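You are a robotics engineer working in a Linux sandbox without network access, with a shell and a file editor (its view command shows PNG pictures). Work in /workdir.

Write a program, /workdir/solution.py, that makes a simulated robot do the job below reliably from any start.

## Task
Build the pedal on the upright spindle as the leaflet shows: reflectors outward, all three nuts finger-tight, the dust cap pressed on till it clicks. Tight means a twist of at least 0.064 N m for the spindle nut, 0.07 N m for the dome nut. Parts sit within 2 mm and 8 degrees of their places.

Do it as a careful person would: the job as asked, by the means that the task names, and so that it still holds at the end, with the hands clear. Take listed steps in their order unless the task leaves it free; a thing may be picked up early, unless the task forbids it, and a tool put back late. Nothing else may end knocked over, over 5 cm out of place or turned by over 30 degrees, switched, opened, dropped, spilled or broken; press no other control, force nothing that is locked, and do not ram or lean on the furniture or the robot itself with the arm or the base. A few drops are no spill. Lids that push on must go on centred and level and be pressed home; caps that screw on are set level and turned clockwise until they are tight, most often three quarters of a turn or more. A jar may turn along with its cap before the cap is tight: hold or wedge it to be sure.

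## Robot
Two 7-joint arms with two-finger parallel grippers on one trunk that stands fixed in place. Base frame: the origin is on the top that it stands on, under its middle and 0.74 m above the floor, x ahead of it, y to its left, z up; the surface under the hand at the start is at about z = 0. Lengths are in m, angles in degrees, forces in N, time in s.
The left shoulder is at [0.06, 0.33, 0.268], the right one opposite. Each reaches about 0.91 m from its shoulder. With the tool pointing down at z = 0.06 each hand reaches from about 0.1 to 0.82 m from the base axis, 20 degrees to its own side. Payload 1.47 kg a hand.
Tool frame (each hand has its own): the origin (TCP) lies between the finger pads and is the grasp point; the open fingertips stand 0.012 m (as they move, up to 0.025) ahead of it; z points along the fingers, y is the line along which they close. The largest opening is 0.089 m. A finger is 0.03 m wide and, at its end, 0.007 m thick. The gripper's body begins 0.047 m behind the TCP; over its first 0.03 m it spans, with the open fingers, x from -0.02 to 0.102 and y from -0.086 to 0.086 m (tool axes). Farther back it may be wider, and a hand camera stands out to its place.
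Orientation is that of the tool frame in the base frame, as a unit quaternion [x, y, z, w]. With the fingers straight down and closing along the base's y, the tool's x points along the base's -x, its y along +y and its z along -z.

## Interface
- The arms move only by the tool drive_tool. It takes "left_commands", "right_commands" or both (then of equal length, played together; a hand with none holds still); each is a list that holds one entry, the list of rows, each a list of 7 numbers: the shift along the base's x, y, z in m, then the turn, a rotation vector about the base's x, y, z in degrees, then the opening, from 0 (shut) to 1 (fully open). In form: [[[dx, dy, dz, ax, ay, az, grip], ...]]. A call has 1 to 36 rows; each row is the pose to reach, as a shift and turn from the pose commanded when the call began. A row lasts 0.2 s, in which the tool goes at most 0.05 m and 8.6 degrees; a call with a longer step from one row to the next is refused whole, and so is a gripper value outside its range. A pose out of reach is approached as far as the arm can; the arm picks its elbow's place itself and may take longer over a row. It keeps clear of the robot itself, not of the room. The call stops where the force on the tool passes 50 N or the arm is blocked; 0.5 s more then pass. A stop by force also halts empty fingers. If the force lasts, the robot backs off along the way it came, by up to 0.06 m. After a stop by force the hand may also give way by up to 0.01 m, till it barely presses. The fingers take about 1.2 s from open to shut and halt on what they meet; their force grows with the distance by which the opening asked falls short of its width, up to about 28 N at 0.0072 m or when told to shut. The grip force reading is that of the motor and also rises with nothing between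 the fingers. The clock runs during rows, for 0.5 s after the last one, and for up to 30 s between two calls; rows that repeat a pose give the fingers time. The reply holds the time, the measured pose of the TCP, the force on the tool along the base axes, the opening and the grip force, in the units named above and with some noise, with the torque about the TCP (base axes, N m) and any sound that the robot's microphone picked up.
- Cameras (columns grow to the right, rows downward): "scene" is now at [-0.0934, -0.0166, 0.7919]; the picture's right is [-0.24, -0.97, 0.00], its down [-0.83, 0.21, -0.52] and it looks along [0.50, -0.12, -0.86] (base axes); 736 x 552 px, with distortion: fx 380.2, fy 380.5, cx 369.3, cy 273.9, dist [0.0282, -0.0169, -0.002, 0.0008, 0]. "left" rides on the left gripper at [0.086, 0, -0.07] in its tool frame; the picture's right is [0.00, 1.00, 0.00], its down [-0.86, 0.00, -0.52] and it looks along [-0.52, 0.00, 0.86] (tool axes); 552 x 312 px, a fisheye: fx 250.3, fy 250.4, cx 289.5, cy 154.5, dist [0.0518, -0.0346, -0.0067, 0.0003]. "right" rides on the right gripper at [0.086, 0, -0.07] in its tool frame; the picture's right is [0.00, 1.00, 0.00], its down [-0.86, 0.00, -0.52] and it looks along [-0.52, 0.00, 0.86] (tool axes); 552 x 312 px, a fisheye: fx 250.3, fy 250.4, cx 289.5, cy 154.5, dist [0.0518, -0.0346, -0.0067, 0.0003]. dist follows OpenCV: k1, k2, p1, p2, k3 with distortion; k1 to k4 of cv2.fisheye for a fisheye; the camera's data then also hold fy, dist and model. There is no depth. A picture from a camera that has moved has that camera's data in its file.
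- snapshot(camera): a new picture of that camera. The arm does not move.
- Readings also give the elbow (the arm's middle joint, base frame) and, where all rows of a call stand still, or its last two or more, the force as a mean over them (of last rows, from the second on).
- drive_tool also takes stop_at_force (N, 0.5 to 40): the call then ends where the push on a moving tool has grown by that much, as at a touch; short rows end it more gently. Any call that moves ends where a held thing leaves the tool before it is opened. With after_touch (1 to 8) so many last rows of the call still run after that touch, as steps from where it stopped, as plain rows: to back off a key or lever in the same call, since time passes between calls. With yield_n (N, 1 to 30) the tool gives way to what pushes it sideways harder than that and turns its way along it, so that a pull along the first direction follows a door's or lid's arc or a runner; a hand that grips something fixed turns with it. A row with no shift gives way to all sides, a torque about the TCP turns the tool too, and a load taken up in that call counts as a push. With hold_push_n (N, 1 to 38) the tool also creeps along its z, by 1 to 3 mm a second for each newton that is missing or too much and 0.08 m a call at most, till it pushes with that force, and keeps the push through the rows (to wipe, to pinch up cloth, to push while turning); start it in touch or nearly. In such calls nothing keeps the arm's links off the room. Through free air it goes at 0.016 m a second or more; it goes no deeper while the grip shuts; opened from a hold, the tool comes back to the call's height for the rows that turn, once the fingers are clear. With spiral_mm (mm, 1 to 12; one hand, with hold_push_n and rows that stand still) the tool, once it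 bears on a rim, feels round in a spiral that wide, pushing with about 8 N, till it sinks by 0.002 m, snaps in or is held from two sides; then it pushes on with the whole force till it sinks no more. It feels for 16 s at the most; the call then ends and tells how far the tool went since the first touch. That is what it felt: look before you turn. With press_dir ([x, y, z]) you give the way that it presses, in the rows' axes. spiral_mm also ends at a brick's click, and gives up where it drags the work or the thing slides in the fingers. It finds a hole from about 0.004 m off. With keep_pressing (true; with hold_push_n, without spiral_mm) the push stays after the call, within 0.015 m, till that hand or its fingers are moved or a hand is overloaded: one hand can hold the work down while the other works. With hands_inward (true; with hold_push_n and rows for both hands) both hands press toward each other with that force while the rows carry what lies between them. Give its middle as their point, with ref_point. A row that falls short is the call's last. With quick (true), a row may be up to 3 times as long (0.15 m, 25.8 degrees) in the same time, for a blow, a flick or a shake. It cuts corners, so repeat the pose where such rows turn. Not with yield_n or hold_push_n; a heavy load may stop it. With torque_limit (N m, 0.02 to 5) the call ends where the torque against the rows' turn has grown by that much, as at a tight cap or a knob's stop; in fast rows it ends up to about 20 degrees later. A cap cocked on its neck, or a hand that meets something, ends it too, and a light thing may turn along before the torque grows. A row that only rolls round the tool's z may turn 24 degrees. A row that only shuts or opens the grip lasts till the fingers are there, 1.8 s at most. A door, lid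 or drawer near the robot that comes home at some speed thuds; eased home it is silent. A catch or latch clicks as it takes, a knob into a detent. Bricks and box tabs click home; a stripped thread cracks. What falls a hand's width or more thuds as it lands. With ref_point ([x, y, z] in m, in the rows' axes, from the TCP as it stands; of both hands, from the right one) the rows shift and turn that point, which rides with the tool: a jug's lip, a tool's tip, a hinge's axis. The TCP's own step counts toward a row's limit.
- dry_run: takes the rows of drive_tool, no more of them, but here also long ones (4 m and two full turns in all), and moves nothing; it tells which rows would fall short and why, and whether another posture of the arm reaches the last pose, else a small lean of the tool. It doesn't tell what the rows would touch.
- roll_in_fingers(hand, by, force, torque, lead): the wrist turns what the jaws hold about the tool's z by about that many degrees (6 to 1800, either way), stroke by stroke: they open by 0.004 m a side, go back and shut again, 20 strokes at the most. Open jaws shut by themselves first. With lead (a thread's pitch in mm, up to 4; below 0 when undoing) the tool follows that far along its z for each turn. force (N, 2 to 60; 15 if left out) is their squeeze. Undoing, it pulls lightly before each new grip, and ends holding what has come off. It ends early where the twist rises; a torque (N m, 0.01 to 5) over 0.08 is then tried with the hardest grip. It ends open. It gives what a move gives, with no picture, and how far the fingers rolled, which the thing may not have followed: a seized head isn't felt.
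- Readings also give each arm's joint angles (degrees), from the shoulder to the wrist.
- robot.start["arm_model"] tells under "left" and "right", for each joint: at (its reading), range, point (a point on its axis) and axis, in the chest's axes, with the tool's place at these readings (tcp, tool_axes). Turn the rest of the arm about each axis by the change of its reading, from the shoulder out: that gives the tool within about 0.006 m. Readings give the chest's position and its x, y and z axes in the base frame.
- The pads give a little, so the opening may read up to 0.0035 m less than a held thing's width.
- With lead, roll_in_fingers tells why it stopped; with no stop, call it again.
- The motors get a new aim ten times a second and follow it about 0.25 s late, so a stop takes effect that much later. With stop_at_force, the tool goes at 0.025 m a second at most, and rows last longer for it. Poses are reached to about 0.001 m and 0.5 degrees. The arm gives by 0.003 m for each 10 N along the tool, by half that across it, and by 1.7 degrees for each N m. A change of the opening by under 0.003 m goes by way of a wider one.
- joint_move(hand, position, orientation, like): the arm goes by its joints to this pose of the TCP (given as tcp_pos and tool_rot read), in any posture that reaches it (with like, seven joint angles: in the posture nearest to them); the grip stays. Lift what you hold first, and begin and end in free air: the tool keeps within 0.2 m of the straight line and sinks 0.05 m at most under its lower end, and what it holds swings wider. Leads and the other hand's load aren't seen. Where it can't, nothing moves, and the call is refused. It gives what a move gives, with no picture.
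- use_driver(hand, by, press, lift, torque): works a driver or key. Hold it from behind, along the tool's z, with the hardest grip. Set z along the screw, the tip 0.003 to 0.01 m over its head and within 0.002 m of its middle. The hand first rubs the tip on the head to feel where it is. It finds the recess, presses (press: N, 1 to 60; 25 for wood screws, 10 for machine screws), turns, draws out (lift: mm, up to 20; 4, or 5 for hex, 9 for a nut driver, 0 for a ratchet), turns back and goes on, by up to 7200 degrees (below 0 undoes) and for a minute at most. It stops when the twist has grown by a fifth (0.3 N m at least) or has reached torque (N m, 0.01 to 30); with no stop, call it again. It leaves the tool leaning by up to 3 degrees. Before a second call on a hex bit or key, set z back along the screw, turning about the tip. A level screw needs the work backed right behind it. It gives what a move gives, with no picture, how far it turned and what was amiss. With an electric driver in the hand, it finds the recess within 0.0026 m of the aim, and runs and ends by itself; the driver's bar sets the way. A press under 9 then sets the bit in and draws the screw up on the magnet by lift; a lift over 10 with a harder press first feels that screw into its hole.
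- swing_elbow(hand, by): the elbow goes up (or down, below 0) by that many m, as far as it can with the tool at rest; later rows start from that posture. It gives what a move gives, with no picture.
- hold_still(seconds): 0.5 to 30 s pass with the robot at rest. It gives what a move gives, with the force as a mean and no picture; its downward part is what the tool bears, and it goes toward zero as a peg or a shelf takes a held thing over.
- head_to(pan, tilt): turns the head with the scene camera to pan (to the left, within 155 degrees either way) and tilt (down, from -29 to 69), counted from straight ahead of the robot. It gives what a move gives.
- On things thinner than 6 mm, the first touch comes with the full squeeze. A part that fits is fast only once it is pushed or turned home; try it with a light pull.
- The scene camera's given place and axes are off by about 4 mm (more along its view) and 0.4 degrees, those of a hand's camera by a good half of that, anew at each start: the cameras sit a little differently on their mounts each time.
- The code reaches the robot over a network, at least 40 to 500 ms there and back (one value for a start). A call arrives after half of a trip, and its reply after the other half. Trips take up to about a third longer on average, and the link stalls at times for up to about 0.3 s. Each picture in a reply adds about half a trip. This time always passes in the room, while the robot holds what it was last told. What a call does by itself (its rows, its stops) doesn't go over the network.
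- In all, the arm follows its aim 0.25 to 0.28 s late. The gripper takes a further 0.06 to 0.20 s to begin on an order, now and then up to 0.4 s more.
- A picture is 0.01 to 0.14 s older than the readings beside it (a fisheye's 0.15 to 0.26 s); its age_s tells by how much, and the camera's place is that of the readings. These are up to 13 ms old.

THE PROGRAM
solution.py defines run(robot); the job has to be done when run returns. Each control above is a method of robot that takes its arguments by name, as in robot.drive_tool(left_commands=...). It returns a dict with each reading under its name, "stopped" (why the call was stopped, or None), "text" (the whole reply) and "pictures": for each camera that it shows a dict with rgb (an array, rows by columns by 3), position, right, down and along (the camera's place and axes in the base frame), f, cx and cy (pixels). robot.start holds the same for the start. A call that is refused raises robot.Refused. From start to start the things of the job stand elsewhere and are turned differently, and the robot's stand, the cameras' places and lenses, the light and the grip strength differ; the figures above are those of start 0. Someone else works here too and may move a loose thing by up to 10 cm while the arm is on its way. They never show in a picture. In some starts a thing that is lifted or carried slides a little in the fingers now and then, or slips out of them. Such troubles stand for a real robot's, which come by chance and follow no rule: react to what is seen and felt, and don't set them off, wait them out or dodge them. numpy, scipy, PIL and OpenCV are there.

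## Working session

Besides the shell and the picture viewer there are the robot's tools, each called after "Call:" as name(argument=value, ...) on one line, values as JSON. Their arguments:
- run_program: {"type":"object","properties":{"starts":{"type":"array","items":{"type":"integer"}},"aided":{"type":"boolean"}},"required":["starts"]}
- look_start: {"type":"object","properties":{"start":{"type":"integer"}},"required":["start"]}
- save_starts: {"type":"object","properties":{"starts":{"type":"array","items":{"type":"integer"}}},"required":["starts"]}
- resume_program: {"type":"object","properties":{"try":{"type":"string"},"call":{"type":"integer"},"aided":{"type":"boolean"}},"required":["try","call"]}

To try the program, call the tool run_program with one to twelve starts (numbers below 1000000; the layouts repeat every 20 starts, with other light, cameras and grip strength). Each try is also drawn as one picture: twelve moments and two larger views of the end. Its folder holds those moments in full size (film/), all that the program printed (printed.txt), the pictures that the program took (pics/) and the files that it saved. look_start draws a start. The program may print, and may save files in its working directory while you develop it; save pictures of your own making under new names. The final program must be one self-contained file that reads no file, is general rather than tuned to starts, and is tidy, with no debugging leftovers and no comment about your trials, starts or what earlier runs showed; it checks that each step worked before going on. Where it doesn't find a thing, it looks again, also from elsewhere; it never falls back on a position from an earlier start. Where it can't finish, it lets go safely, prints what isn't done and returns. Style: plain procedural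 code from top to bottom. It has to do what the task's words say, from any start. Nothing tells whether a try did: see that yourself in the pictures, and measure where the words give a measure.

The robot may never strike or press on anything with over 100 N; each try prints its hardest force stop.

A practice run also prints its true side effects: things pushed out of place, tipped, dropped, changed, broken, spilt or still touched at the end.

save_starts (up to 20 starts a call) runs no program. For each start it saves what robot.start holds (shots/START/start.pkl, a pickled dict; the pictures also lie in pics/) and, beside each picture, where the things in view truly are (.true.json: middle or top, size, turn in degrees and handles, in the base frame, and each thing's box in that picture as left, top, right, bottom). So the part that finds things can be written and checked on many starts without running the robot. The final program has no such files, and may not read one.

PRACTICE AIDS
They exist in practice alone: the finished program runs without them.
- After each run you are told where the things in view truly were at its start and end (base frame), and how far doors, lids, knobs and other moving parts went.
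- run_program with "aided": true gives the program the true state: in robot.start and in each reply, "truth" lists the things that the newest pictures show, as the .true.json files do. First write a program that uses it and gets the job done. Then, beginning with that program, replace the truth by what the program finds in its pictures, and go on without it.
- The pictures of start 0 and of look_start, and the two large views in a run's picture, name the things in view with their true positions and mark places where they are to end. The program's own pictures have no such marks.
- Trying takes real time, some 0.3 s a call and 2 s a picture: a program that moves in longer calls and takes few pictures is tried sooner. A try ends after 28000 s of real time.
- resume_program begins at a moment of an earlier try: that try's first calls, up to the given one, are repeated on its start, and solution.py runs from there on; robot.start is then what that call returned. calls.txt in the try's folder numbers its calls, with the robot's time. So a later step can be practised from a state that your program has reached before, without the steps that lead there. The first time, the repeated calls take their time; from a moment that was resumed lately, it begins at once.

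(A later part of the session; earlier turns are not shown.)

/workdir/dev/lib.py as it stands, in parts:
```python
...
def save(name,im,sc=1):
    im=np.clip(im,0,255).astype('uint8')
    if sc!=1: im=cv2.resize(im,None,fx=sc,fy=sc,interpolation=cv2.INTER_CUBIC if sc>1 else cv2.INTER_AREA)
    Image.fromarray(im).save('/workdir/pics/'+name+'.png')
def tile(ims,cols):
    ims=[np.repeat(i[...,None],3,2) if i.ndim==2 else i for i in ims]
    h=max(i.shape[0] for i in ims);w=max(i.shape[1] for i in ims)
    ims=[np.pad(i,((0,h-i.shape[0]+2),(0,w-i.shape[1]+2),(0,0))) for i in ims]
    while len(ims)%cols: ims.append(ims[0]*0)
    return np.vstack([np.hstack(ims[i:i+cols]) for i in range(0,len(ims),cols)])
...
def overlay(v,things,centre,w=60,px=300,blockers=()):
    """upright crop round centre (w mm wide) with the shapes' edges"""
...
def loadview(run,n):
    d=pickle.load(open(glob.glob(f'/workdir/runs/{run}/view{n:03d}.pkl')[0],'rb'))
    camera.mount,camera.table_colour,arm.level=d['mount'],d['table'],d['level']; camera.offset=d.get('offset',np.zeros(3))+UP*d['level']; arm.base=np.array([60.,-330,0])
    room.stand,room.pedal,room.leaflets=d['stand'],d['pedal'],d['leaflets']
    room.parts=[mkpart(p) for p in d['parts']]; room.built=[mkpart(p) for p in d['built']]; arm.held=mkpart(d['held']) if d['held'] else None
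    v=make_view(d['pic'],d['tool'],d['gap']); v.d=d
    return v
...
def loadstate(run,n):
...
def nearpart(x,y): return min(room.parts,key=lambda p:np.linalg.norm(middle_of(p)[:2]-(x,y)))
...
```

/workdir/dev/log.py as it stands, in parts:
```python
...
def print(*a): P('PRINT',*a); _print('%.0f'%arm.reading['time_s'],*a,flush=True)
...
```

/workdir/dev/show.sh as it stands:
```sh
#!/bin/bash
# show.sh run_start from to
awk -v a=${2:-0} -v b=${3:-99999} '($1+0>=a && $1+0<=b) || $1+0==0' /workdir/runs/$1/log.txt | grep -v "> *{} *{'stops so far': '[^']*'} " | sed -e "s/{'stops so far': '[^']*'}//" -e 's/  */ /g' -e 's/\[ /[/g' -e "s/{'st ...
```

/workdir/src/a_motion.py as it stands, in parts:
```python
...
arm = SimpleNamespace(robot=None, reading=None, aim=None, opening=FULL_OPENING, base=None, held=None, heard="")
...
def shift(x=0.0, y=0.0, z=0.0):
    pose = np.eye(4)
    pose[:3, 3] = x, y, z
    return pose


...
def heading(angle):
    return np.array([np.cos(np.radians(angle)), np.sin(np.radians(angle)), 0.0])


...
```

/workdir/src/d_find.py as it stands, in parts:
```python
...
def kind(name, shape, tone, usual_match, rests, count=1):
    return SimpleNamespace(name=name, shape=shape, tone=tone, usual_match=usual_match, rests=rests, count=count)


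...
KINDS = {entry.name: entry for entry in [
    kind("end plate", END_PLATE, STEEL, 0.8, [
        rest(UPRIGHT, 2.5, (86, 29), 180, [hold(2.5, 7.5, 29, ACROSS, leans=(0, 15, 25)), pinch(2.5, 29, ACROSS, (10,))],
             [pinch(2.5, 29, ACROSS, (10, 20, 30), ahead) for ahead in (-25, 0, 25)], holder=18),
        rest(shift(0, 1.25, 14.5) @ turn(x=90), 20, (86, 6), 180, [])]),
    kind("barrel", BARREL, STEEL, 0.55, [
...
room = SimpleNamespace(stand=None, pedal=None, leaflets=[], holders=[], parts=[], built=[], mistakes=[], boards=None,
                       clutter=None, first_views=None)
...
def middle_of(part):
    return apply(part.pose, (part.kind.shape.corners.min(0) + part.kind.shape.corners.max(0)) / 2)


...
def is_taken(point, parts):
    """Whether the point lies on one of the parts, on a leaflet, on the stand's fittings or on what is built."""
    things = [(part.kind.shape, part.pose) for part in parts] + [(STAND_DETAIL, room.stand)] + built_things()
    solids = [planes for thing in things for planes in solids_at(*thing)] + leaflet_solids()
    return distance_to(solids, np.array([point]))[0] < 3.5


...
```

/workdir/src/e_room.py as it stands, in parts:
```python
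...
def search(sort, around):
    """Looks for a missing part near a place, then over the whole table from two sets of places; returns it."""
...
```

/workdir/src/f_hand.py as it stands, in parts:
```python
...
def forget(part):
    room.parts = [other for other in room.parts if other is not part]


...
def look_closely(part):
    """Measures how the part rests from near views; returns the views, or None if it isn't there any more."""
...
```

```bash
cd /workdir; sed -n 331,570p src/g_build.py; grep -n "STAND\|^def \|DOME" src/c_shapes.py
```

```text
def mend_spindle_nut(part):
    take_hold(part.kind, shift(*room.stand[:2, 3] - part.pose[:2, 3]) @ part.pose)
    tighten_spindle_nut()


def tighten_spindle_nut():
    arm.held = None
    for _ in range(6):
        arm.reading = ask("roll_in_fingers", hand="right", by=1800, lead=1.25, force=15, torque=NUT_TORQUE)
        arm.aim, arm.opening = measured(), gap()
        if arm.reading["stopped"] or gap() < 18:
            break
    if "torque asked for" not in (arm.reading["stopped"] or "") or gap() < 18:
        raise Trouble("the spindle nut didn't come tight")
    rise(30, 10)


def built_part(shape, like=None):
    """The built part of that shape; of a pair, the one on the same side as the other part."""
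    return next(part for part in room.built if part.kind.shape is shape and (not like or part.seat[0, 3] * like.seat[0, 3] > 0))


def rod_tip(part):
    return room.pedal @ shift(z=ROD_TOP - part.seat[2, 3]) @ part.seat


def fit_tread(part):
    fetch(part.kind, place=shift(z=CARRY_HEIGHT - ROD_TOP) @ upright(rod_tip(part)))
    yaw = enter(lambda: rod_tip(part), [0], built_part(BARREL), force=3)
    slide_down(part.seat[2, 3])
    if foot_of_held()[2] > part.seat[2, 3] + 1.2:
        find_way_in(apply(room.pedal @ part.seat, UP * FLANGE_LIP), yaw, 1.4, 4, (0, -2.5, 2.5, -5, 5), 10)
    leave_on()


def is_askew(part):
    return part.kind.shape is TREAD and abs(part.turned) > 4


def mend_tread(part):
    """A tread that has turned a little stands on a lip of the flange."""
    if part.raised < 2 * FLANGE_LIP or is_askew(part):
        turn_by(part.kind, part.pose, -part.turned)
    if part.raised > 1:
        push_home(part)


def check_tread(tread):
    """Squares a built tread if it has turned on its rod."""
    for _ in range(3):
        if not see_seat(tread, 3) or not is_askew(tread):
            return
        turn_by(tread.kind, tread.pose, -tread.turned)
    see_seat(tread, 3)


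def fit_reflector(part):
    tread = built_part(TREAD, part)
    check_tread(tread)
    held = fetch(part.kind)
    if held.in_hand[2, 2] > 0:
        held.in_hand = held.in_hand @ inverse(held.rest.pose) @ turn(z=180) @ held.rest.pose
    by_its_edges = held.grip.width > 3
    enter(lambda: tread.pose @ shift(SLOT_MIDDLE, 0, TREAD_LENGTH), ACROSS, tread,
          twists=(0, 1.5, 0, -1.5) if by_its_edges else (0,))
    slide_fingers_to(ROD_TOP + 1.5)
    leave_on()


def fit_end_plate(part):
    for tread in [other for other in room.built if other.kind.shape is TREAD]:
        check_tread(tread)
    fetch(part.kind)
    enter(lambda: room.pedal @ shift(z=TUBE_TOP), ACROSS, built_part(BARREL), depth=4.5, force=3, twists=(0, 0.8, -0.8))
    slide_down(part.seat[2, 3])
    is_down = foot_of_held()[2] < part.seat[2, 3] + SEATED
    leave_on()
    if not is_down:
        push_home(part)


def stroke_for(seat):
    """The hand's yaw in the middle of a stroke, and the nut's offset in the fingers that keeps them off the barrel."""
    place = room.pedal @ seat
    outward = bearing(place[:3, 0])
    return min([(outward, 8), (outward + 180, -8)], key=lambda way: abs(wrist_roll_at(hand_pose(place[:3, 3], way[0]))))


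def on_dome_nut(foot, yaw, offset):
    """The hand's pose with the nut between its fingertips."""
    return hand_pose(foot + UP * (2.5 + tip_length(12)), yaw) @ shift(-offset)


def fit_dome_nut(part):
    middle, offset = stroke_for(part.seat)
    start = middle + 60 - bearing(rod_tip(part)[:3, 0]) - hand_yaw(inverse(fetch(part.kind, offset).in_hand))
    enter(lambda: rod_tip(part), [start], built_part(END_PLATE), gauged=True, depth=1.3, force=2.5, tries=20)
    tighten_dome_nut(foot_of_held(), middle, offset)


def mend_dome_nut(part):
    middle, offset = stroke_for(part.seat)
    if lower_to(on_dome_nut(part.pose[:3, 3], middle + 60, offset), 17):
        raise Trouble("a finger met something beside the dome nut")
    set_opening(0)
    tighten_dome_nut(part.pose[:3, 3].copy(), middle, offset)


def tighten_dome_nut(foot, middle, offset):
    """Turns the gripped nut by a third of a turn a stroke, till it has withstood the torque twice running."""
    arm.held, stops = None, 0
    for stroke in range(32):
        step = 4 if stops else 8
        sweep = [about(foot, turn(z=-angle)) @ arm.aim for angle in range(step, 121, step)]
        stop = drive(sweep, torque_limit=NUT_TORQUE, **({"hold_push_n": 2} if stroke < 3 else {}))
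        if gap() < 9:
            raise Dropped("the fingers lost the dome nut")
        stops = stops + 1 if "torque grew" in (stop or "") else 0
        turned = wrap(middle + 60 - hand_yaw(measured()))
        if stops > 1 and turned < 45:
            set_opening(16)
            return rise(40, 10)
        foot[2] = max(foot[2] - 0.8 * turned / 360, SEAT_HEIGHTS["dome nut"] - 0.5)
        back = between_yaws(middle + 60 - turned, middle + 60)
        poses = [arm.aim] + [on_dome_nut(foot, yaw, offset) for yaw in [*back, back[-1], back[-1]]]
        drive(poses, [16] * (len(poses) - 1) + [0])
    raise Trouble("the dome nut didn't come tight")


def between_yaws(start, end):
    return np.linspace(start, end, int(abs(end - start) / 8) + 2)[1:]


def turn_to_square():
    return wrap(bearing(room.stand[:3, 1]) - bearing(room.pedal[:3, 0]), 180)


def square_pedal():
    """Turns the pedal back along the stand; it follows the nuts a little as they come tight."""
    plate = built_part(END_PLATE)
    for _ in range(3):
        if abs(turn_to_square()) > 3:
            turn_by(plate.kind, room.pedal @ plate.seat, turn_to_square())
            see_seat(plate)
    if abs(turn_to_square()) > 6:
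        raise Trouble("the pedal doesn't stay square to the stand")


def fit_dust_cap(part):
    square_pedal()
    across = -hand_yaw(inverse(fetch(part.kind).in_hand))
    yaw = carry_over(room.pedal, [across, across + 180])
    come_over(apply(room.stand, UP * SPINDLE_TOP), yaw)
    arm.heard = ""
    slide_down(TUBE_TOP + 1)
    find_way_in(apply(room.stand, UP * TUBE_TOP), yaw, 1.2, 4)
    leave_on()
    mend_dust_cap(part)


def is_latched():
    """Whether the cap has clicked home since it last popped loose."""
    return arm.heard.rfind("snap") > arm.heard.rfind("pop")


def mend_dust_cap(part):
    for force in (14, 20, 28, 36):
        if push_down(part, force) < SEATED and is_latched():
            return
    raise Trouble("the dust cap didn't click home")


STEPS = [("large bearing", 0, fit_large_bearing, mend_large_bearing), ("barrel", 0, fit_barrel, mend_barrel),
         ("small bearing", 0, fit_small_bearing, mend_small_bearing), ("washer", 0, fit_washer, push_home),
         ("spindle nut", 0, fit_spindle_nut, mend_spindle_nut),
         ("tread", 0, fit_tread, mend_tread), ("tread", 1, fit_tread, mend_tread),
         ("reflector", 0, fit_reflector, push_home), ("reflector", 1, fit_reflector, push_home),
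         ("end plate", 0, fit_end_plate, push_home),
         ("dome nut", 0, fit_dome_nut, mend_dome_nut), ("dome nut", 1, fit_dome_nut, mend_dome_nut),
         ("dust cap", 0, fit_dust_cap, mend_dust_cap)]


def carry_out(name, side, fit_it, mend):
    """Fits a part and checks it at its seat; mends or repeats what has gone wrong."""
    part = SimpleNamespace(kind=KINDS[name], seat=seat_of(name, side))
    action, mended = fit_it, 0
    for _ in range(7):
        trouble = None
        try:
            if not room.built:
                clear_round_spindle()
            action(part)
        except Trouble as why:
            print(f"Trying again: {why}.")
            trouble = why
            free_hand()
            if action is fit_it and not isinstance(why, Missing) and persist(is_on_table, part.kind, SURE):
                continue
        mended += not trouble and action is mend
        is_on = persist(see_seat, part) or persist(see_seat, part, 4)
        if not is_on and (trouble or persist(is_on_table, part.kind)):
            if isinstance(trouble, Missing):
                raise trouble
            action = fit_it
        elif not trouble and (mended > 1 or part.raised < SEATED + 0.6 * mended and not is_askew(part)):
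            room.built.append(part)
            return
        else:
            action = mend
    raise Trouble(f"the {name} could not be fitted")


def park_left_hand():
    start = measured("left")
    poses = between(start, hand_pose([250, 450, 350], 30))
    arm.reading = ask("drive_tool", left_commands=[rows_for(start, poses, [FULL_OPENING] * len(poses))])


def run(robot):
    arm.robot, arm.reading, arm.held = robot, robot.start, None
    arm.aim, arm.opening = measured(), FULL_OPENING
    arm.base = np.array(robot.start["arm_model"]["right"]["point"][0]) * 1000
    try:
        park_left_hand()
        survey()
        for step in STEPS:
            carry_out(*step)
        persist(square_pedal)
        if not is_latched():
            persist(mend_dust_cap, room.built[-1])
        print("The pedal is built.")
    except Trouble as why:
        left = ", ".join(name for name, *_ in STEPS[len(room.built):]) or "the last check"
        print(f"Not done: {left}, because {why}.")
        if room.stand is not None:
            free_hand()
    ease_off(max(5.0, FREE_HEIGHT - arm.aim[2, 3]))
5:def ring(diameter, z, x=0.0, y=0.0, corners=32):
10:def cylinder(diameter, foot, top, x=0.0, y=0.0, corners=32):
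14:def hexagon(across_flats, foot, top, x=0.0, y=0.0):
19:def block(length, width, foot, top, x=0.0, y=0.0, chamfer=0.0):
25:def edge_samples(start, end, normal, other_normal, spacing):
33:def make_shape(pieces, marks=(), spacing=2.5):
54:def distance_to(solids, points):
62:def solids_at(shape, pose):
66:def joined(things):
73:def hidden_by(solids, points, eye_point):
83:ROD_RADIUS, SPINDLE_TOP, BOARD_TOP, STAND_TOP, LEDGE_TOP = 29.0, 131.0, 10.0, 6.0, 24.0
86:STAND_FITTINGS = ([block(29.7, 37.3, STAND_TOP, 22.3), cylinder(7.8, 22.3, SPINDLE_TOP - 1, corners=24), cylinder(17.8, 33, 36.2)]
87:                  + [hexagon(9.7, STAND_TOP, 10.3, x, y) for x in (-25, 25) for y in (-35, 35)])
88:STAND = make_shape([block(70, 90, 0, STAND_TOP)] + STAND_FITTINGS, spacing=4)
89:STAND_DETAIL = make_shape(STAND_FITTINGS, spacing=2)
90:STAND_DETAIL.edges = STAND_DETAIL.edges[STAND_DETAIL.edges[:, 0, 2] > 9.9]
114:DOME_NUT = make_shape([hexagon(11, 0, 8.5), np.vstack([ring(10.4 * np.cos(a), 8.5 + 4.7 * np.sin(a), corners=16)
127:def seen_edges(view, shape, pose, blockers=()):
144:def nearest_edges(view, pixels, normals, reach):
159:def fit(views, shape, placed, spreads, reaches=(4, 2.5, 1.5, 1.2), blockers=()):
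188:def edge_match(views, shape, pose, moves=np.zeros((1, 3)), blockers=()):
```

```bash
cd /workdir; export OMP_NUM_THREADS=1 OPENBLAS_NUM_THREADS=1; cat dev/t92.py; cat > dev/t120.py <<'E'
exec(open('/workdir/dev/lib.py').read())
ims=[]
for run,n,xy in [('045_start138',149,(402,-375)),('045_start124',134,(320,-122)),('045_start124',138,(328,-124)),('045_start138',176,(205,-417))]:
    for first in (n-1,n):
        pass
    V=[loadview(run,k) for k in range(n-1,n+4)]
    print(run,n,[np.round(v.tool[:3,3]).tolist() for v in V])
E
python3 dev/t120.py; grep -n "close dome" runs/041_start105/log.txt runs/045_start134/log.txt | cut -c1-160; sed -n 1,200p dev/log.py | grep -n "look_closely" -A12 | head -40
```

```text
exec(open('/workdir/dev/lib.py').read())
C=pickle.load(open('/workdir/data/caps.pkl','rb')); K=KINDS['dust cap']; o=''
for run,n,pose,tilt in C:
    V=[loadview(run,j) for j in range(n,n+3)]
    o+=' %d:%.2f/%.2f'%(tilt,mouth_darkness(V,pose),mouth_darkness(V,pose@CAP_UPSIDE_DOWN))
print(o)
def test(run,n,name,cnt=3,pose=None):
    global views_of
    V=[loadview(run,j) for j in range(n,n+cnt)]; loadstate(run,n); it=iter([V[:3],V[3:]]); views_of=lambda *a:next(it)
    p=[p for p in room.parts if p.kind.name==name][-1]; t=time.process_time(); r=look_closely(p)
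    T=min([t for t in V[0].d['truth'] if name.split()[-1] in t['name']],key=lambda t:np.linalg.norm(np.array(t['centre'])*1000-middle_of(p)))
    print(run,n,bool(r),[w is p.rest for w in p.kind.rests].index(True),'%.2f'%p.match,np.array(T['centre'])*1000-middle_of(p),T['tilt'],p.pose[:3,2],'%.1fs'%(time.process_time()-t))
test('039_start8',50,'barrel'); test('039_start5',246,'reflector'); test('039_start5',252,'reflector'); test('039_start5',136,'reflector')
for n in (207,233,239,245): test('039_start9',n,'dust cap')
test('039_start9',251,'dust cap',6)
test('040_start9',136,'dust cap',6); test('040_start12',155,'reflector',3)
for run,n in (('040_start12',176),('040_start12',167),('040_start5',0)):
    if not n: break
    V=[loadview(run,j) for j in range(n,n+3)]; loadstate(run,n); views_of=lambda *a:V
    room.parts=[p for p in room.parts if p.kind.name!='reflector']
    H=[(s,p) for s,p,o in room.holders if s is HOLDERS['reflector']]; print([p[:2,3].copy() for s,p in H],best_match(V,joined(H),[np.eye(4)],level_moves(24,1.5))[0]); print(free_ledges(),[edge_match(V,*h) for h in H])
045_start138 149 [[403.0, -372.0, 54.0], [407.0, -340.0, 73.0], [371.0, -348.0, 72.0], [374.0, -365.0, 108.0], [426.0, -384.0, 157.0]]
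045_start124 134 [[289.0, -121.0, 74.0], [316.0, -114.0, 144.0], [313.0, -89.0, 71.0], [286.0, -111.0, 72.0], [290.0, -124.0, 72.0]]
045_start124 138 [[290.0, -124.0, 72.0], [320.0, -110.0, 144.0], [310.0, -94.0, 109.0], [294.0, -124.0, 109.0], [348.0, -89.0, 109.0]]
045_start138 176 [[296.0, -101.0, 174.0], [234.0, -443.0, 76.0], [240.0, -405.0, 72.0], [226.0, -400.0, 72.0], [208.0, -415.0, 61.0]]
runs/041_start105/log.txt:266:1279.4    close dome nut views 166 n 3  [141.4 -83.1   6.5] yaw 15  tilt 0 match 0.98 
runs/041_start105/log.txt:365:1518.5    close dome nut views 175 n 3  [ 320.5 -382.2   16.5] yaw 24  tilt 0 match 0.95 
runs/041_start105/log.txt:385:1547.2    close dome nut views 179 n 3  [ 318.3 -381.5    6.5] yaw 17  tilt 0 match 0.95 
runs/041_start105/log.txt:420:1594.6    close dome nut views 185 n 3  [ 132.  -113.9    6.5] yaw 5  tilt 0 match 0.97 
runs/045_start134/log.txt:167:1122.0    close dome nut views 126 n 3  [ 388.2 -241.4   16.5] yaw 7  tilt 0 match 1.12 
runs/045_start134/log.txt:172:1151.4    close dome nut views 130 n 3  [ 388.7 -241.6   16.5] yaw 13  tilt 0 match 1.17 
runs/045_start134/log.txt:181:1198.4    close dome nut views 136 n 3  [ 141.7 -108.1    6.5] yaw 18  tilt 0 match 0.92 
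runs/045_start134/log.txt:205:1448.8    close dome nut views 145 n 3  [ 193.8 -215.2    7.5] yaw 12  tilt 1 match 1.16 
runs/045_start134/log.txt:215:1492.5    close dome nut views 151 n 3  [ 191.3 -105.9    6.5] yaw 32  tilt 0 match 1.08 
75:wrapf('look_closely',lambda r,p:P(' close',p.kind.name,'views',D.n-(len(r) if r else 3),'n',len(r or ()),'NOT THERE' if not r else '',middle_of(p),'yaw %.0f'%bearing(p.pose[:3,0]),restno(p),'tilt %.0f'%np.degrees(np.arccos(min(1,(p.pose@inverse(p.rest.pose))[2,2]))),'match %.2f'%p.match,tru(p.kind.name,middle_of(p))),False)
76-wrapf('best_grip',lambda g,*a:P(' grip',None if g is None else 'yaw %.0f lean %.0f point %s roll %.0f clear %s'%(hand_yaw(g.pose),hand_lean(g.pose),g.point,wrist_roll_at(g.pose),clearances(obstacles(a[0]),apply(g.pose,load_points(g.width+FINGER_ROOM))))),False)
77-wrapf('pick',lambda r,*a:P(' picked gap %.1f'%gap(),'lean',turn_between(a[0].rest.pose,turn(z=-bearing((a[0].pose@inverse(a[0].rest.pose))[:3,0]))@a[0].pose)[:2],heldinfo()),False)
78-_ts=tone_shown
79-def tone_shown(*a): D.tone=_ts(*a); return D.tone
80-wrapf('see_seat',lambda r,p,count=2:P(' seat view',D.n-count,p.kind.name,'THERE' if r else 'ABSENT','pedal %.1f'%bearing(room.pedal[:3,0]),apply(room.pedal,[0,0,119])[:2]-room.stand[:2,3],'match %.2f tone %.2f raised %.1f turned %.1f off'%(getattr(p,'match',0),D.tone,p.raised,getattr(p,'turned',0)),(inverse(room.pedal@p.seat)@p.pose)[:2,3],tru(p.kind.name,mid(p.kind.shape,p.pose))),False)
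81-_sh=see_held
82-def see_held(v):
83-    old=arm.held.in_hand; m=_sh(v); new=arm.held.in_hand
84-    P('  held view',D.n-1,'%.2f'%m,'d',new[:3,3]-old[:3,3],'rot',turn_between(old,new),heldinfo()); return m
85-wrapf('find_way_in',lambda r,p,*a,**k:P(' in',foot_of_held()-p,heldinfo()),False)
86-wrapf('slide_down',lambda r,*a,**k:P(' slid',heldinfo()),False)
87-wrapf('note_hanging_lower',lambda r,by:P(' hangs lower by %.1f'%by),False)
```

```bash
cd /workdir; cat src/b_camera.py; sed -n 125,205p src/c_shapes.py
```

```text
# ---------------------------------------------------------------- the hand's shape

def tip_length(opening):
    """How far the fingertips stand ahead of the TCP."""
    return 25.0 - (opening - 18.0) ** 2 / 390


def hand_boxes(opening):
    """Boxes (x range, y range, z range) round the fingers, knuckles, body, camera and wrist, in the tool frame."""
    half, tip = opening / 2, tip_length(opening)
    boxes = []
    for side in (-1, 1):
        boxes += [((-16, 16), (side * half, side * (half + 7)), (tip - 40, tip)),
                  ((-8, 8), (side * half, side * (half + 14)), (tip - 40, tip - 13)),
                  ((-18, 18), (side * half, side * (half + 26)), (tip - 52, tip - 34)),
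                  ((-18, 18), (side * half, side * (half * 0.65 + 58)), (-60, tip - 52))]
    return boxes + [((-21, 38), (-52, 52), (-77, -47)), ((-38, 38), (-52, 52), (-150, -77)),
                    ((38, 102), (-22, 22), (-110, -55)), ((-62, -38), (-30, 30), (-130, -85)),
                    ((-55, 55), (-55, 55), (-300, -150))]


def box_points(box, step):
    """Points on a box's faces."""
    axes = [np.linspace(low, high, int(abs(high - low) / step) + 2) for low, high in box]
    points = np.stack(np.meshgrid(*axes), -1).reshape(-1, 3)
    return points[np.isclose(points[..., None], box).any((1, 2))]


@lru_cache
def hand_points(opening):
    """Points all over the hand; those behind the fingers stand out a little, to be safe."""
    boxes = hand_boxes(opening)
    fingers = [box_points(box, 4) for box in boxes if box[2][1] > -5]
    return np.vstack(fingers + [box_points(box, 8) + 4 * UP for box in boxes if box[2][1] <= -5])


# ---------------------------------------------------------------- the hand's camera

# mount and offset correct the camera's given place, in its own frame and in the base frame.
camera = SimpleNamespace(mount=np.eye(4), offset=np.zeros(3), table_colour=None)


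def make_view(picture, tool, opening):
    """A picture with its camera's place as given, and the pose and opening of the hand that took it."""
    pose = shift(*np.array(picture["position"]) * 1000 - camera.offset)
    axes = np.array([picture["right"], picture["down"], picture["along"]]).T
    pose[:3, :3] = Rotation.from_matrix(axes).as_matrix()
    view = SimpleNamespace(rgb=picture["rgb"], pose=pose, tool=tool, opening=opening, dist=picture["dist"],
                           focal=np.array([picture["f"], picture["fy"]]),
                           centre=np.array([picture["cx"], picture["cy"]]))
    develop(view)
    return view


def develop(view):
    view.open_sight = open_sight(view)
    view.colour = colour_against_table(view)
    view.light = light_and_tint(view)
    view.grain = edge_directions(view)


def look():
    """A view from where the hand is, once it has come to rest."""
    drive([arm.aim])
    return make_view(ask("snapshot", camera="right")["pictures"]["right"], measured(), gap())


def eye(view):
    return (view.pose @ camera.mount)[:3, 3]


def project(view, points):
    """Where points of the base frame appear in the fisheye picture."""
    pose = view.pose @ camera.mount
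    local = (points - pose[:3, 3]) @ pose[:3, :3]
    off_axis = np.maximum(np.hypot(local[..., 0], local[..., 1]), 1e-9)
    angle = np.minimum(np.arctan2(off_axis, local[..., 2]), 1.3)
    k, square = view.dist, angle * angle
    radius = angle * (1 + square * (k[0] + square * (k[1] + square * (k[2] + square * k[3]))))
    return local[..., :2] * (radius / off_axis)[..., None] * view.focal + view.centre


def sample(image, pixels, method=cv2.INTER_LINEAR):
    """The image's values at an array of pixels of any shape; zero outside of it."""
    count = pixels.size // 2
    padded = np.zeros((count // 256 + 1, 256, 2), np.float32)
    padded.reshape(-1, 2)[:count] = pixels.reshape(-1, 2)
    values = cv2.remap(image, padded, None, method).reshape(-1, *image.shape[2:])
    return values[:count].reshape(*pixels.shape[:-1], *image.shape[2:])


def open_sight(view):
    """1 for the pixels that show the room, 0 for the lens's rim and the fingers."""
    mask = np.zeros(view.rgb.shape[:2], np.uint8)
    cv2.circle(mask, tuple(map(int, view.centre)), int(view.focal[0] * 1.06), 1, -1)
    mask[:2] = mask[-2:] = mask[:, :2] = mask[:, -2:] = 0
    fingers = np.zeros_like(mask)
    for box in hand_boxes(view.opening)[:8]:
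        outline = cv2.convexHull(np.round(project(view, apply(view.tool, box_points(box, 12)))).astype(np.int32))
        cv2.fillConvexPoly(fingers, outline, 1)
    margin = 3 if camera.mount[:3, 3].any() else 17
    return (mask * (1 - cv2.dilate(fingers, np.ones((margin, margin), np.uint8)))).astype(np.float32)


def colour_against_table(view):
    """Lightness, warmth and greenness of each pixel, as logarithms that are zero on the bare table."""
    red, green, blue = np.log(cv2.GaussianBlur(np.float32(view.rgb), (0, 0), 0.6) + 4).transpose(2, 0, 1)
    colour = np.stack([green, red - blue, green - (red + blue) / 2], -1)
    lit = colour[(view.open_sight > 0) & (green > 4.3)]
    if camera.table_colour is None:
        return colour
    table = lit[np.abs(lit[:, 1] - camera.table_colour[1]) < 0.05]
    lightness = np.median(table[:, 0]) if len(table) > 5000 else camera.table_colour[0]
    return colour - np.float32([lightness, *camera.table_colour[1:]])


def learn_table_colour(views):
    """The commonest colour at table height is the table's."""
    spots = plane((100, -600), (450, 100), 5, 0)
    seen = np.vstack([sample(view.colour, project(view, spots))[sample(view.open_sight, project(view, spots)) > 0.99]
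                      for view in views])
    counts, edges = np.histogram(seen[:, 1], np.arange(-0.5, 1.5, 0.02))
    commonest = edges[np.argmax(ndimage.gaussian_filter1d(counts, 1))] + 0.01
    camera.table_colour = np.median(seen[np.abs(seen[:, 1] - commonest) < 0.05], axis=0)
    for view in views:
        develop(view)


def light_and_tint(view):
    """Linear brightness, and two tints that are zero on the table whether it is lit or shaded."""
    red, green, blue = ((np.float32(view.rgb) / 150) ** 2.2).transpose(2, 0, 1)
    warmth = 0.25 if camera.table_colour is None else camera.table_colour[1]
    red, blue = red * np.exp(-1.1 * warmth), blue * np.exp(1.1 * warmth)
    channels = [(red + 2 * green + blue) / 4, 1.3 * (red - blue), green - (red + blue) / 2]
    return cv2.GaussianBlur(np.stack(channels, -1).astype(np.float32), (0, 0), 0.5)


def edge_directions(view):
    """The direction of the edge at each pixel as a doubled angle, of length 1 on a clear edge."""
    smooth = cv2.GaussianBlur(view.light, (0, 0), 0.6)
    gain = 68 / (smooth[..., :1] + 0.02) ** 0.55
    across, down = (cv2.Sobel(smooth, cv2.CV_32F, *order) / 8 * gain for order in ((1, 0), (0, 1)))
    doubled = np.stack([(across ** 2 - down ** 2).sum(-1), (2 * across * down).sum(-1)], -1)
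    strength = (across ** 2 + down ** 2).sum(-1, keepdims=True)
    rivals = cv2.GaussianBlur(strength, (0, 0), 1.5)[..., None]
    return 1.5 * doubled / (strength + rivals + 12) * view.open_sight[..., None]


def plane(low, high, step, z):
    xs, ys = np.arange(low[0], high[0], step), np.arange(low[1], high[1], step)
    return np.stack(np.broadcast_arrays(xs[:, None], ys[None, :], float(z)), -1)
# ---------------------------------------------------------------- fitting shapes to pictures

def seen_edges(view, shape, pose, blockers=()):
    """The shape's edge samples that the view can show: their numbers, pixels, normals and whether on the outline."""
    camera_point = apply(inverse(pose), eye(view))
    points, along, first, second = shape.edges.transpose(1, 0, 2)
    facing = [((camera_point - points) * normal).sum(1) > 0 for normal in (first, second)]
    bend = (first * second).sum(1)
    outline = facing[0] != facing[1]
    numbers = np.flatnonzero(outline | (facing[0] & facing[1] & ((bend < 0.6) | (bend > 0.99995))))
    numbers = numbers[~hidden_by(shape.solids, points[numbers], camera_point)]
    placed = apply(pose, points[numbers])
    pixels = project(view, placed)
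    way = project(view, apply(pose, points[numbers] + 0.1 * along[numbers])) - pixels
    normals = way[:, ::-1] * [1, -1] / (np.linalg.norm(way, axis=1, keepdims=True) + 1e-9)
    keep = (sample(view.open_sight, pixels) > 0.99) & ~hidden_by(blockers, placed, eye(view))
    return numbers[keep], pixels[keep], normals[keep], outline[numbers[keep]]


def nearest_edges(view, pixels, normals, reach):
    """How far along each normal the clearest edge within reach lies, and its contrast."""
    steps = np.arange(-reach - 1, reach + 1.01, 0.25)
    lines = pixels[:, None] + normals[:, None] * steps[:, None]
    beside = 0.8 * normals[:, None, ::-1] * [1, -1]
    profile = sum(sample(view.light, lines + k * beside, cv2.INTER_CUBIC) for k in (-1, 0, 1)) / 3
    gain = 68 / (np.abs(profile[..., 0]).mean(1, keepdims=True) + 0.02) ** 0.55
    slope, steps = np.linalg.norm(profile[:, 4:] - profile[:, :-4], axis=2) * gain, steps[3:-3]
    before, here, after = slope[:, :-2], slope[:, 1:-1], slope[:, 2:]
    peaks = here * (here >= before) * (here >= after)
    best = np.arange(len(pixels)), (peaks * np.exp(-(steps / reach) ** 2)).argmax(1)
    bend = np.minimum(before[best] - 2 * here[best] + after[best], -1e-6)
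    return steps[best[1]] + 0.125 * np.clip((before[best] - after[best]) / bend, -2, 2), peaks[best]


def fit(views, shape, placed, spreads, reaches=(4, 2.5, 1.5, 1.2), blockers=()):
    """The pose placed(*values) whose edges meet the pictures' edges; spreads tell how far values may be from zero."""
    values = np.zeros(len(spreads))
    for reach in reaches:
        pose, found = placed(*values), []
        for view in views:
            numbers, pixels, normals, outline = seen_edges(view, shape, pose, blockers)
            if len(numbers) > 3:
                offsets, contrast = nearest_edges(view, pixels, normals, reach)
                weights = np.sqrt(np.clip(contrast - 2.5, 0, 20) / 20) * np.where(outline, 1.0, 0.6)
                found.append((view, shape.edges[numbers, 0], pixels + normals * offsets[:, None], normals * weights[:, None]))
        if not found:
            break

        def misses(trial):
            pose = placed(*trial)
            return np.concatenate([((project(view, apply(pose, points)) - targets) * normals).sum(1)
                                   for view, points, targets, normals in found])

        now = misses(values)
        slopes = np.array([(misses(values + 0.01 * unit) - now) / 0.01 for unit in np.eye(len(values))]).T
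        prior, change = (0.5 / np.array(spreads)) ** 2, np.zeros(len(values))
        for _ in range(15):
            trusted = slopes.T / (1 + ((now + slopes @ change) / max(0.3, reach / 5)) ** 2)
            change = -np.linalg.solve(trusted @ slopes + np.diag(prior), trusted @ now + prior * values)
        values = values + change
    return placed(*values)


def edge_match(views, shape, pose, moves=np.zeros((1, 3)), blockers=()):
    """How well the pictures' edges follow the shape's, from about 0 to 1, with the pose shifted by each of the moves."""
    total, count = np.zeros(len(moves)), 8.0
    for view in views:
        numbers, pixels, normals, outline = seen_edges(view, shape, pose, blockers)
        if len(numbers) > 3:
            points = apply(pose, shape.edges[numbers, 0])
            weights = np.where(outline, 1.0, 0.5)
            doubled = np.c_[normals[:, 0] ** 2 - normals[:, 1] ** 2, 2 * normals[:, 0] * normals[:, 1]]
            if np.abs(moves).max() < 6:
                slopes = project(view, points + np.eye(3)[:, None]) - pixels
                moved = np.float32(moves) @ np.float32(slopes).reshape(3, -1) + np.float32(pixels).ravel()
            else:
                moved = project(view, points + moves[:, None])
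            grain = sample(view.grain, moved.reshape(-1, 2)).reshape(len(moves), -1)
            total += grain @ np.float32(doubled * weights[:, None]).ravel()
            count += weights.sum()
    return total / count
```

```bash
cd /workdir; nproc; export OMP_NUM_THREADS=1 OPENBLAS_NUM_THREADS=1; cat > dev/t120.py <<'E'
exec(open('/workdir/dev/lib.py').read())
ims=[]
def test(run,n,xy,cnt=3):
    global views_of
    V=[loadview(run,j) for j in range(n,n+cnt)]; loadstate(run,n); it=iter([V[:3],V[3:]]); views_of=lambda *a:next(it)
    p=min([p for p in room.parts if p.kind.name=='dome nut'],key=lambda p:np.linalg.norm(middle_of(p)[:2]-xy)); was=middle_of(p); m0=p.match; t=time.process_time(); r=look_closely(p)
    print(run,n,was,'%.2f'%m0,'->',bool(r),[w is p.rest for w in p.kind.rests].index(True),'%.2f'%p.match,middle_of(p),'%.1fs'%(time.process_time()-t))
    ims.extend(overlay(v,[(p.kind.shape,p.pose)],middle_of(p),60,200) for v in V[:3])
for a in [('045_start138',149,(402,-375)),('045_start124',135,(320,-122)),('045_start124',139,(328,-124)),('045_start124',157,(322,-144),6),('045_start124',164,(322,-144)),('045_start138',176,(205,-417)),('041_start105',175,(320,-382)),('045_start134',126,(388,-241))]: test(*a)
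save('pv',tile(ims,6))
E
python3 dev/t120.py;  dev/show.sh 045_start134 1120 1200
```

```text
2
045_start138 149 [ 401.76 -375.08    6.54] 1.00 -> True 1 0.56 [ 416.18 -399.78   45.6 ] 0.7s
045_start124 135 [ 319.86 -122.61    6.54] 1.00 -> True 0 0.56 [ 328.8  -124.65   43.46] 1.2s
045_start124 139 [ 328.8  -124.65   43.46] 1.00 -> True 0 0.78 [ 322.28 -144.43    6.54] 1.2s
045_start124 157 [ 322.28 -144.43    6.54] 1.00 -> True 0 0.96 [ 322.89 -145.87   12.54] 1.4s
045_start124 164 [ 323.   -145.82   12.54] 1.00 -> True 0 1.22 [ 322.55 -144.82    6.54] 1.2s
045_start138 176 [ 203.68 -419.05    6.54] 1.00 -> True 0 0.74 [ 205.09 -417.67   16.54] 0.1s
041_start105 175 [ 319.25 -381.21    6.54] 1.00 -> True 0 0.95 [ 320.52 -382.2    16.54] 0.1s
045_start134 126 [ 388.81 -240.32   16.54] 1.00 -> True 0 1.12 [ 388.24 -241.43   16.54] 0.1s
1122.0 close dome nut views 126 n 3 [388.2 -241.4 16.5] yaw 7 tilt 0 match 1.12 
1122.0 grip yaw -83 lean 0 point [8. 0. 21.4] roll -81 clear [2, 6]
1136.4 shut gap 14.7 z 37.3 28.0
1138.5 TROUBLE the fingers missed the dome nut
1138.5 PRINT Trying again: the fingers missed the dome nut.
1151.4 close dome nut views 130 n 3 [388.7 -241.6 16.5] yaw 13 tilt 0 match 1.17 
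1151.4 grip None
1151.4 grip yaw 88 lean -0 point [0. 0. 18.6] roll 112 clear [2, 6]
1168.9 shut gap 11.1 z 37.8 27.2
1172.1 held view 134 0.32 d [-0.1 0. -0.1] rot [-0. -0. 0.] foot [389. -241.7 44.6] 
1172.1 picked gap 11.1 lean [0. 0.] foot [389. -241.7 44.6] 
1172.1 put_down 0.0
1179.1 held view 135 0.30 d [-0.1 0. -0.1] rot [-0. -0. -0.] foot [141.9 -109.5 21.3] 
1184.2 > f2.5 row 10 z 27.6 side [-0.3 0.5] F [0.0, -0.4, -0.1] T [0.01, -0.03, -0.01] gap 11.1 foot [141. -108. -0.] 
1198.4 close dome nut views 136 n 3 [141.7 -108.1 6.5] yaw 18 tilt 0 match 0.92 
1198.4 grip yaw -132 lean 0 point [8. 0. 21.4] roll 31 clear [6, 6]
```

View /workdir/pics/pv.png

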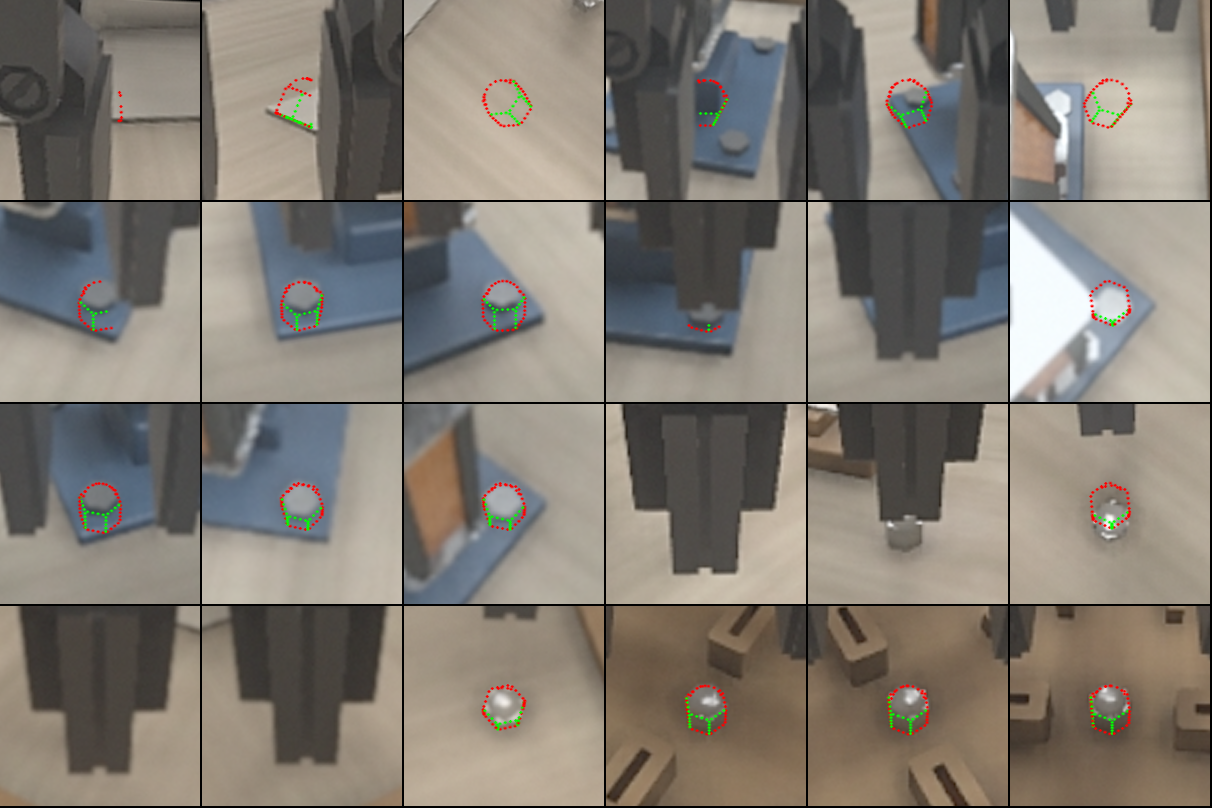

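```bash
cd /workdir; export OMP_NUM_THREADS=1 OPENBLAS_NUM_THREADS=1; sed -n 83,92p src/c_shapes.py; grep -n "def go\b" -A8 src/a_motion.py; grep -n "def set_opening" -A14 src/a_motion.py; grep -n "def between\b" -A12 src/a_motion.py;  grep -n "def drive\b" -A40 src/a_motion.py
cat > dev/t121.py <<'E'
# phantom rate: ask for a part on an empty spot of recorded close views
import re
exec(open('/workdir/dev/lib.py').read())
rng=np.random.default_rng(1); N=0; bad=[]
ev=[]
for f in sorted(glob.glob('/workdir/runs/04[15]_start*/log.txt')):
    for l in open(f):
        m=re.search(r'close (.*) views (\d+) n 3 ',l)
        if m and m[1] in('dome nut','dust cap'): ev.append((f.split('/')[-2],m[1],int(m[2])))
print(len(ev))
for k in rng.permutation(len(ev))[:int(sys.argv[1])]:
    run,name,n=ev[k]
    V=[loadview(run,j) for j in range(n,n+3)]; loadstate(run,n); views_of=lambda *a:V; arm.opening=40
    c=np.mean([v.tool[:2,3] for v in V],0); real=nearpart(*c); c=middle_of(real)
    for kind_ in ('dome nut','dust cap'):
        K=KINDS[kind_]; spot=c+heading(rng.uniform(0,360))*42
        p=SimpleNamespace(kind=K,rest=K.rests[0],pose=shift(*spot[:2]),match=1.)
        if is_taken(middle_of(p),room.parts): continue
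        room.parts.append(p); N+=1
        if look_closely(p) and np.linalg.norm(middle_of(p)-c)>3+99*(real.kind is not K)*-1: print(run,n,kind_,'%.2f'%p.match,middle_of(p),'real',real.kind.name,c)
        forget(p)
print(N)
E
time python3 dev/t121.py 22
```

```text
ROD_RADIUS, SPINDLE_TOP, BOARD_TOP, STAND_TOP, LEDGE_TOP = 29.0, 131.0, 10.0, 6.0, 24.0
SLOT = np.array([(12, 6.5), (10.3, 6.5), (10.3, 8.3), (6.6, 8.3), (6.6, -8.3), (10.3, -8.3), (10.3, -6.5), (12, -6.5)])

STAND_FITTINGS = ([block(29.7, 37.3, STAND_TOP, 22.3), cylinder(7.8, 22.3, SPINDLE_TOP - 1, corners=24), cylinder(17.8, 33, 36.2)]
                  + [hexagon(9.7, STAND_TOP, 10.3, x, y) for x in (-25, 25) for y in (-35, 35)])
STAND = make_shape([block(70, 90, 0, STAND_TOP)] + STAND_FITTINGS, spacing=4)
STAND_DETAIL = make_shape(STAND_FITTINGS, spacing=2)
STAND_DETAIL.edges = STAND_DETAIL.edges[STAND_DETAIL.edges[:, 0, 2] > 9.9]
LEAFLET = make_shape([np.array([(x, y, z) for x, z in ((0, 0), (134, 265), (193, 0)) for y in (-210, 210)], float)],
                     spacing=8)
201:def go(pose, step=ROW_SHIFT, **options):
202-    """Straight to the pose, through what should be free air."""
203-    stop = drive(between(arm.aim, pose, step), **options)
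204-    if stop == FELL_SHORT and np.linalg.norm(arm.reading["right_ft_force"]) < 5:
205-        stop = drive(between(arm.aim, pose, step), **options)
206-    if stop:
207-        raise Trouble(stop)
208-
209-
214:def set_opening(opening):
215-    return drive([arm.aim], [opening])
216-
217-
218-def settle(goal, point, tolerance):
219-    """Goes to the goal and nudges the aim until a point of the tool frame is truly over or under its place there."""
220-    go(goal, 20)
221-    for _ in range(12):
222-        miss = (apply(goal, point) - apply(measured(), point)) * [1, 1, 0]
223-        if np.linalg.norm(miss) < tolerance:
224-            break
225-        go(shift(*0.7 * miss) @ arm.aim)
226-
227-
228-def feel_down(depth, force=4.0, step=4.0):
124:def between(start, end, step=ROW_SHIFT, angle=ROW_TURN):
125-    """Poses along the straight way from start to end."""
126-    way, spin = end[:3, 3] - start[:3, 3], turn_between(start, end)
127-    count = int(max(1, np.ceil(np.linalg.norm(way) / step), np.ceil(np.linalg.norm(spin) / angle)))
128-    poses = []
129-    for part in np.arange(1, count + 1) / count:
130-        pose = turn(*spin * part) @ start
131-        pose[:3, 3] = start[:3, 3] + way * part
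132-        poses.append(pose)
133-    return poses
134-
135-
136-def through(start, poses):
170:def drive(poses, openings=None, **options):
171-    """Plays the poses, one a row; returns why it stopped, or None."""
172-    openings = [arm.opening] * len(poses) if openings is None else openings
173-    first = 0
174-    while first < len(poses):
175-        last = first + 1
176-        while (last < min(len(poses), first + MAX_ROWS)
177-               and np.linalg.norm(turn_between(arm.aim, poses[last])) < 170):
178-            last += 1
179-        path = [arm.aim] + poses[first:last]
180-        rows = rows_for(arm.aim, path[1:], openings[first:last])
181-        arm.reading = ask("drive_tool", right_commands=[rows], **options)
182-        arm.aim, arm.opening, first = path[-1], openings[last - 1], last
183-        now, stop = measured(), arm.reading["stopped"]
184-        miss = now[:3, 3] - arm.aim[:3, 3]
185-        if "hold_push_n" in options:
186-            arm.aim = shift(z=miss[2]) @ arm.aim if not stop else now
187-        elif stop:
188-            arm.aim = nearest_on(path, now)
189-        elif np.linalg.norm(miss) > 6 or np.linalg.norm(turn_between(now, arm.aim)) > 3:
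190-            arm.aim, stop = now, FELL_SHORT
191-        elif not options and np.linalg.norm((path[-1] - path[0])[:3, 3]) > 5:
192-            # The joints move in small steps, so a small miss tells only a little about where the aim truly is.
193-            trust = np.where(np.abs(miss) > 1.8, 0.8, 0.2)
194-            arm.aim = shift(*trust * miss) @ turn(*0.3 * turn_between(arm.aim, now)) @ arm.aim
195-        check_grip()
196-        if stop:
197-            return stop
198-    return None
199-
200-
201-def go(pose, step=ROW_SHIFT, **options):
202-    """Straight to the pose, through what should be free air."""
203-    stop = drive(between(arm.aim, pose, step), **options)
204-    if stop == FELL_SHORT and np.linalg.norm(arm.reading["right_ft_force"]) < 5:
205-        stop = drive(between(arm.aim, pose, step), **options)
206-    if stop:
207-        raise Trouble(stop)
208-
209-
210-def rise(height, step=ROW_SHIFT):
56
045_start124 139 dome nut 0.60 [ 293.43 -138.09   47.81] real dome nut [ 328.8  -124.65   43.46]
041_start112 143 dome nut 0.56 [ 237.61 -178.89   29.51] real dome nut [ 194.3  -207.12    6.54]
045_start129 165 dome nut 0.66 [ 125.65 -520.77    5.5 ] real dust cap [ 132.12 -557.53   10.06]
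045_start138 149 dome nut 0.94 [ 357.51 -405.1     6.54] real dome nut [ 401.76 -375.08    6.54]
42
real	0m38.998s
user	0m38.324s
sys	0m0.253s
```

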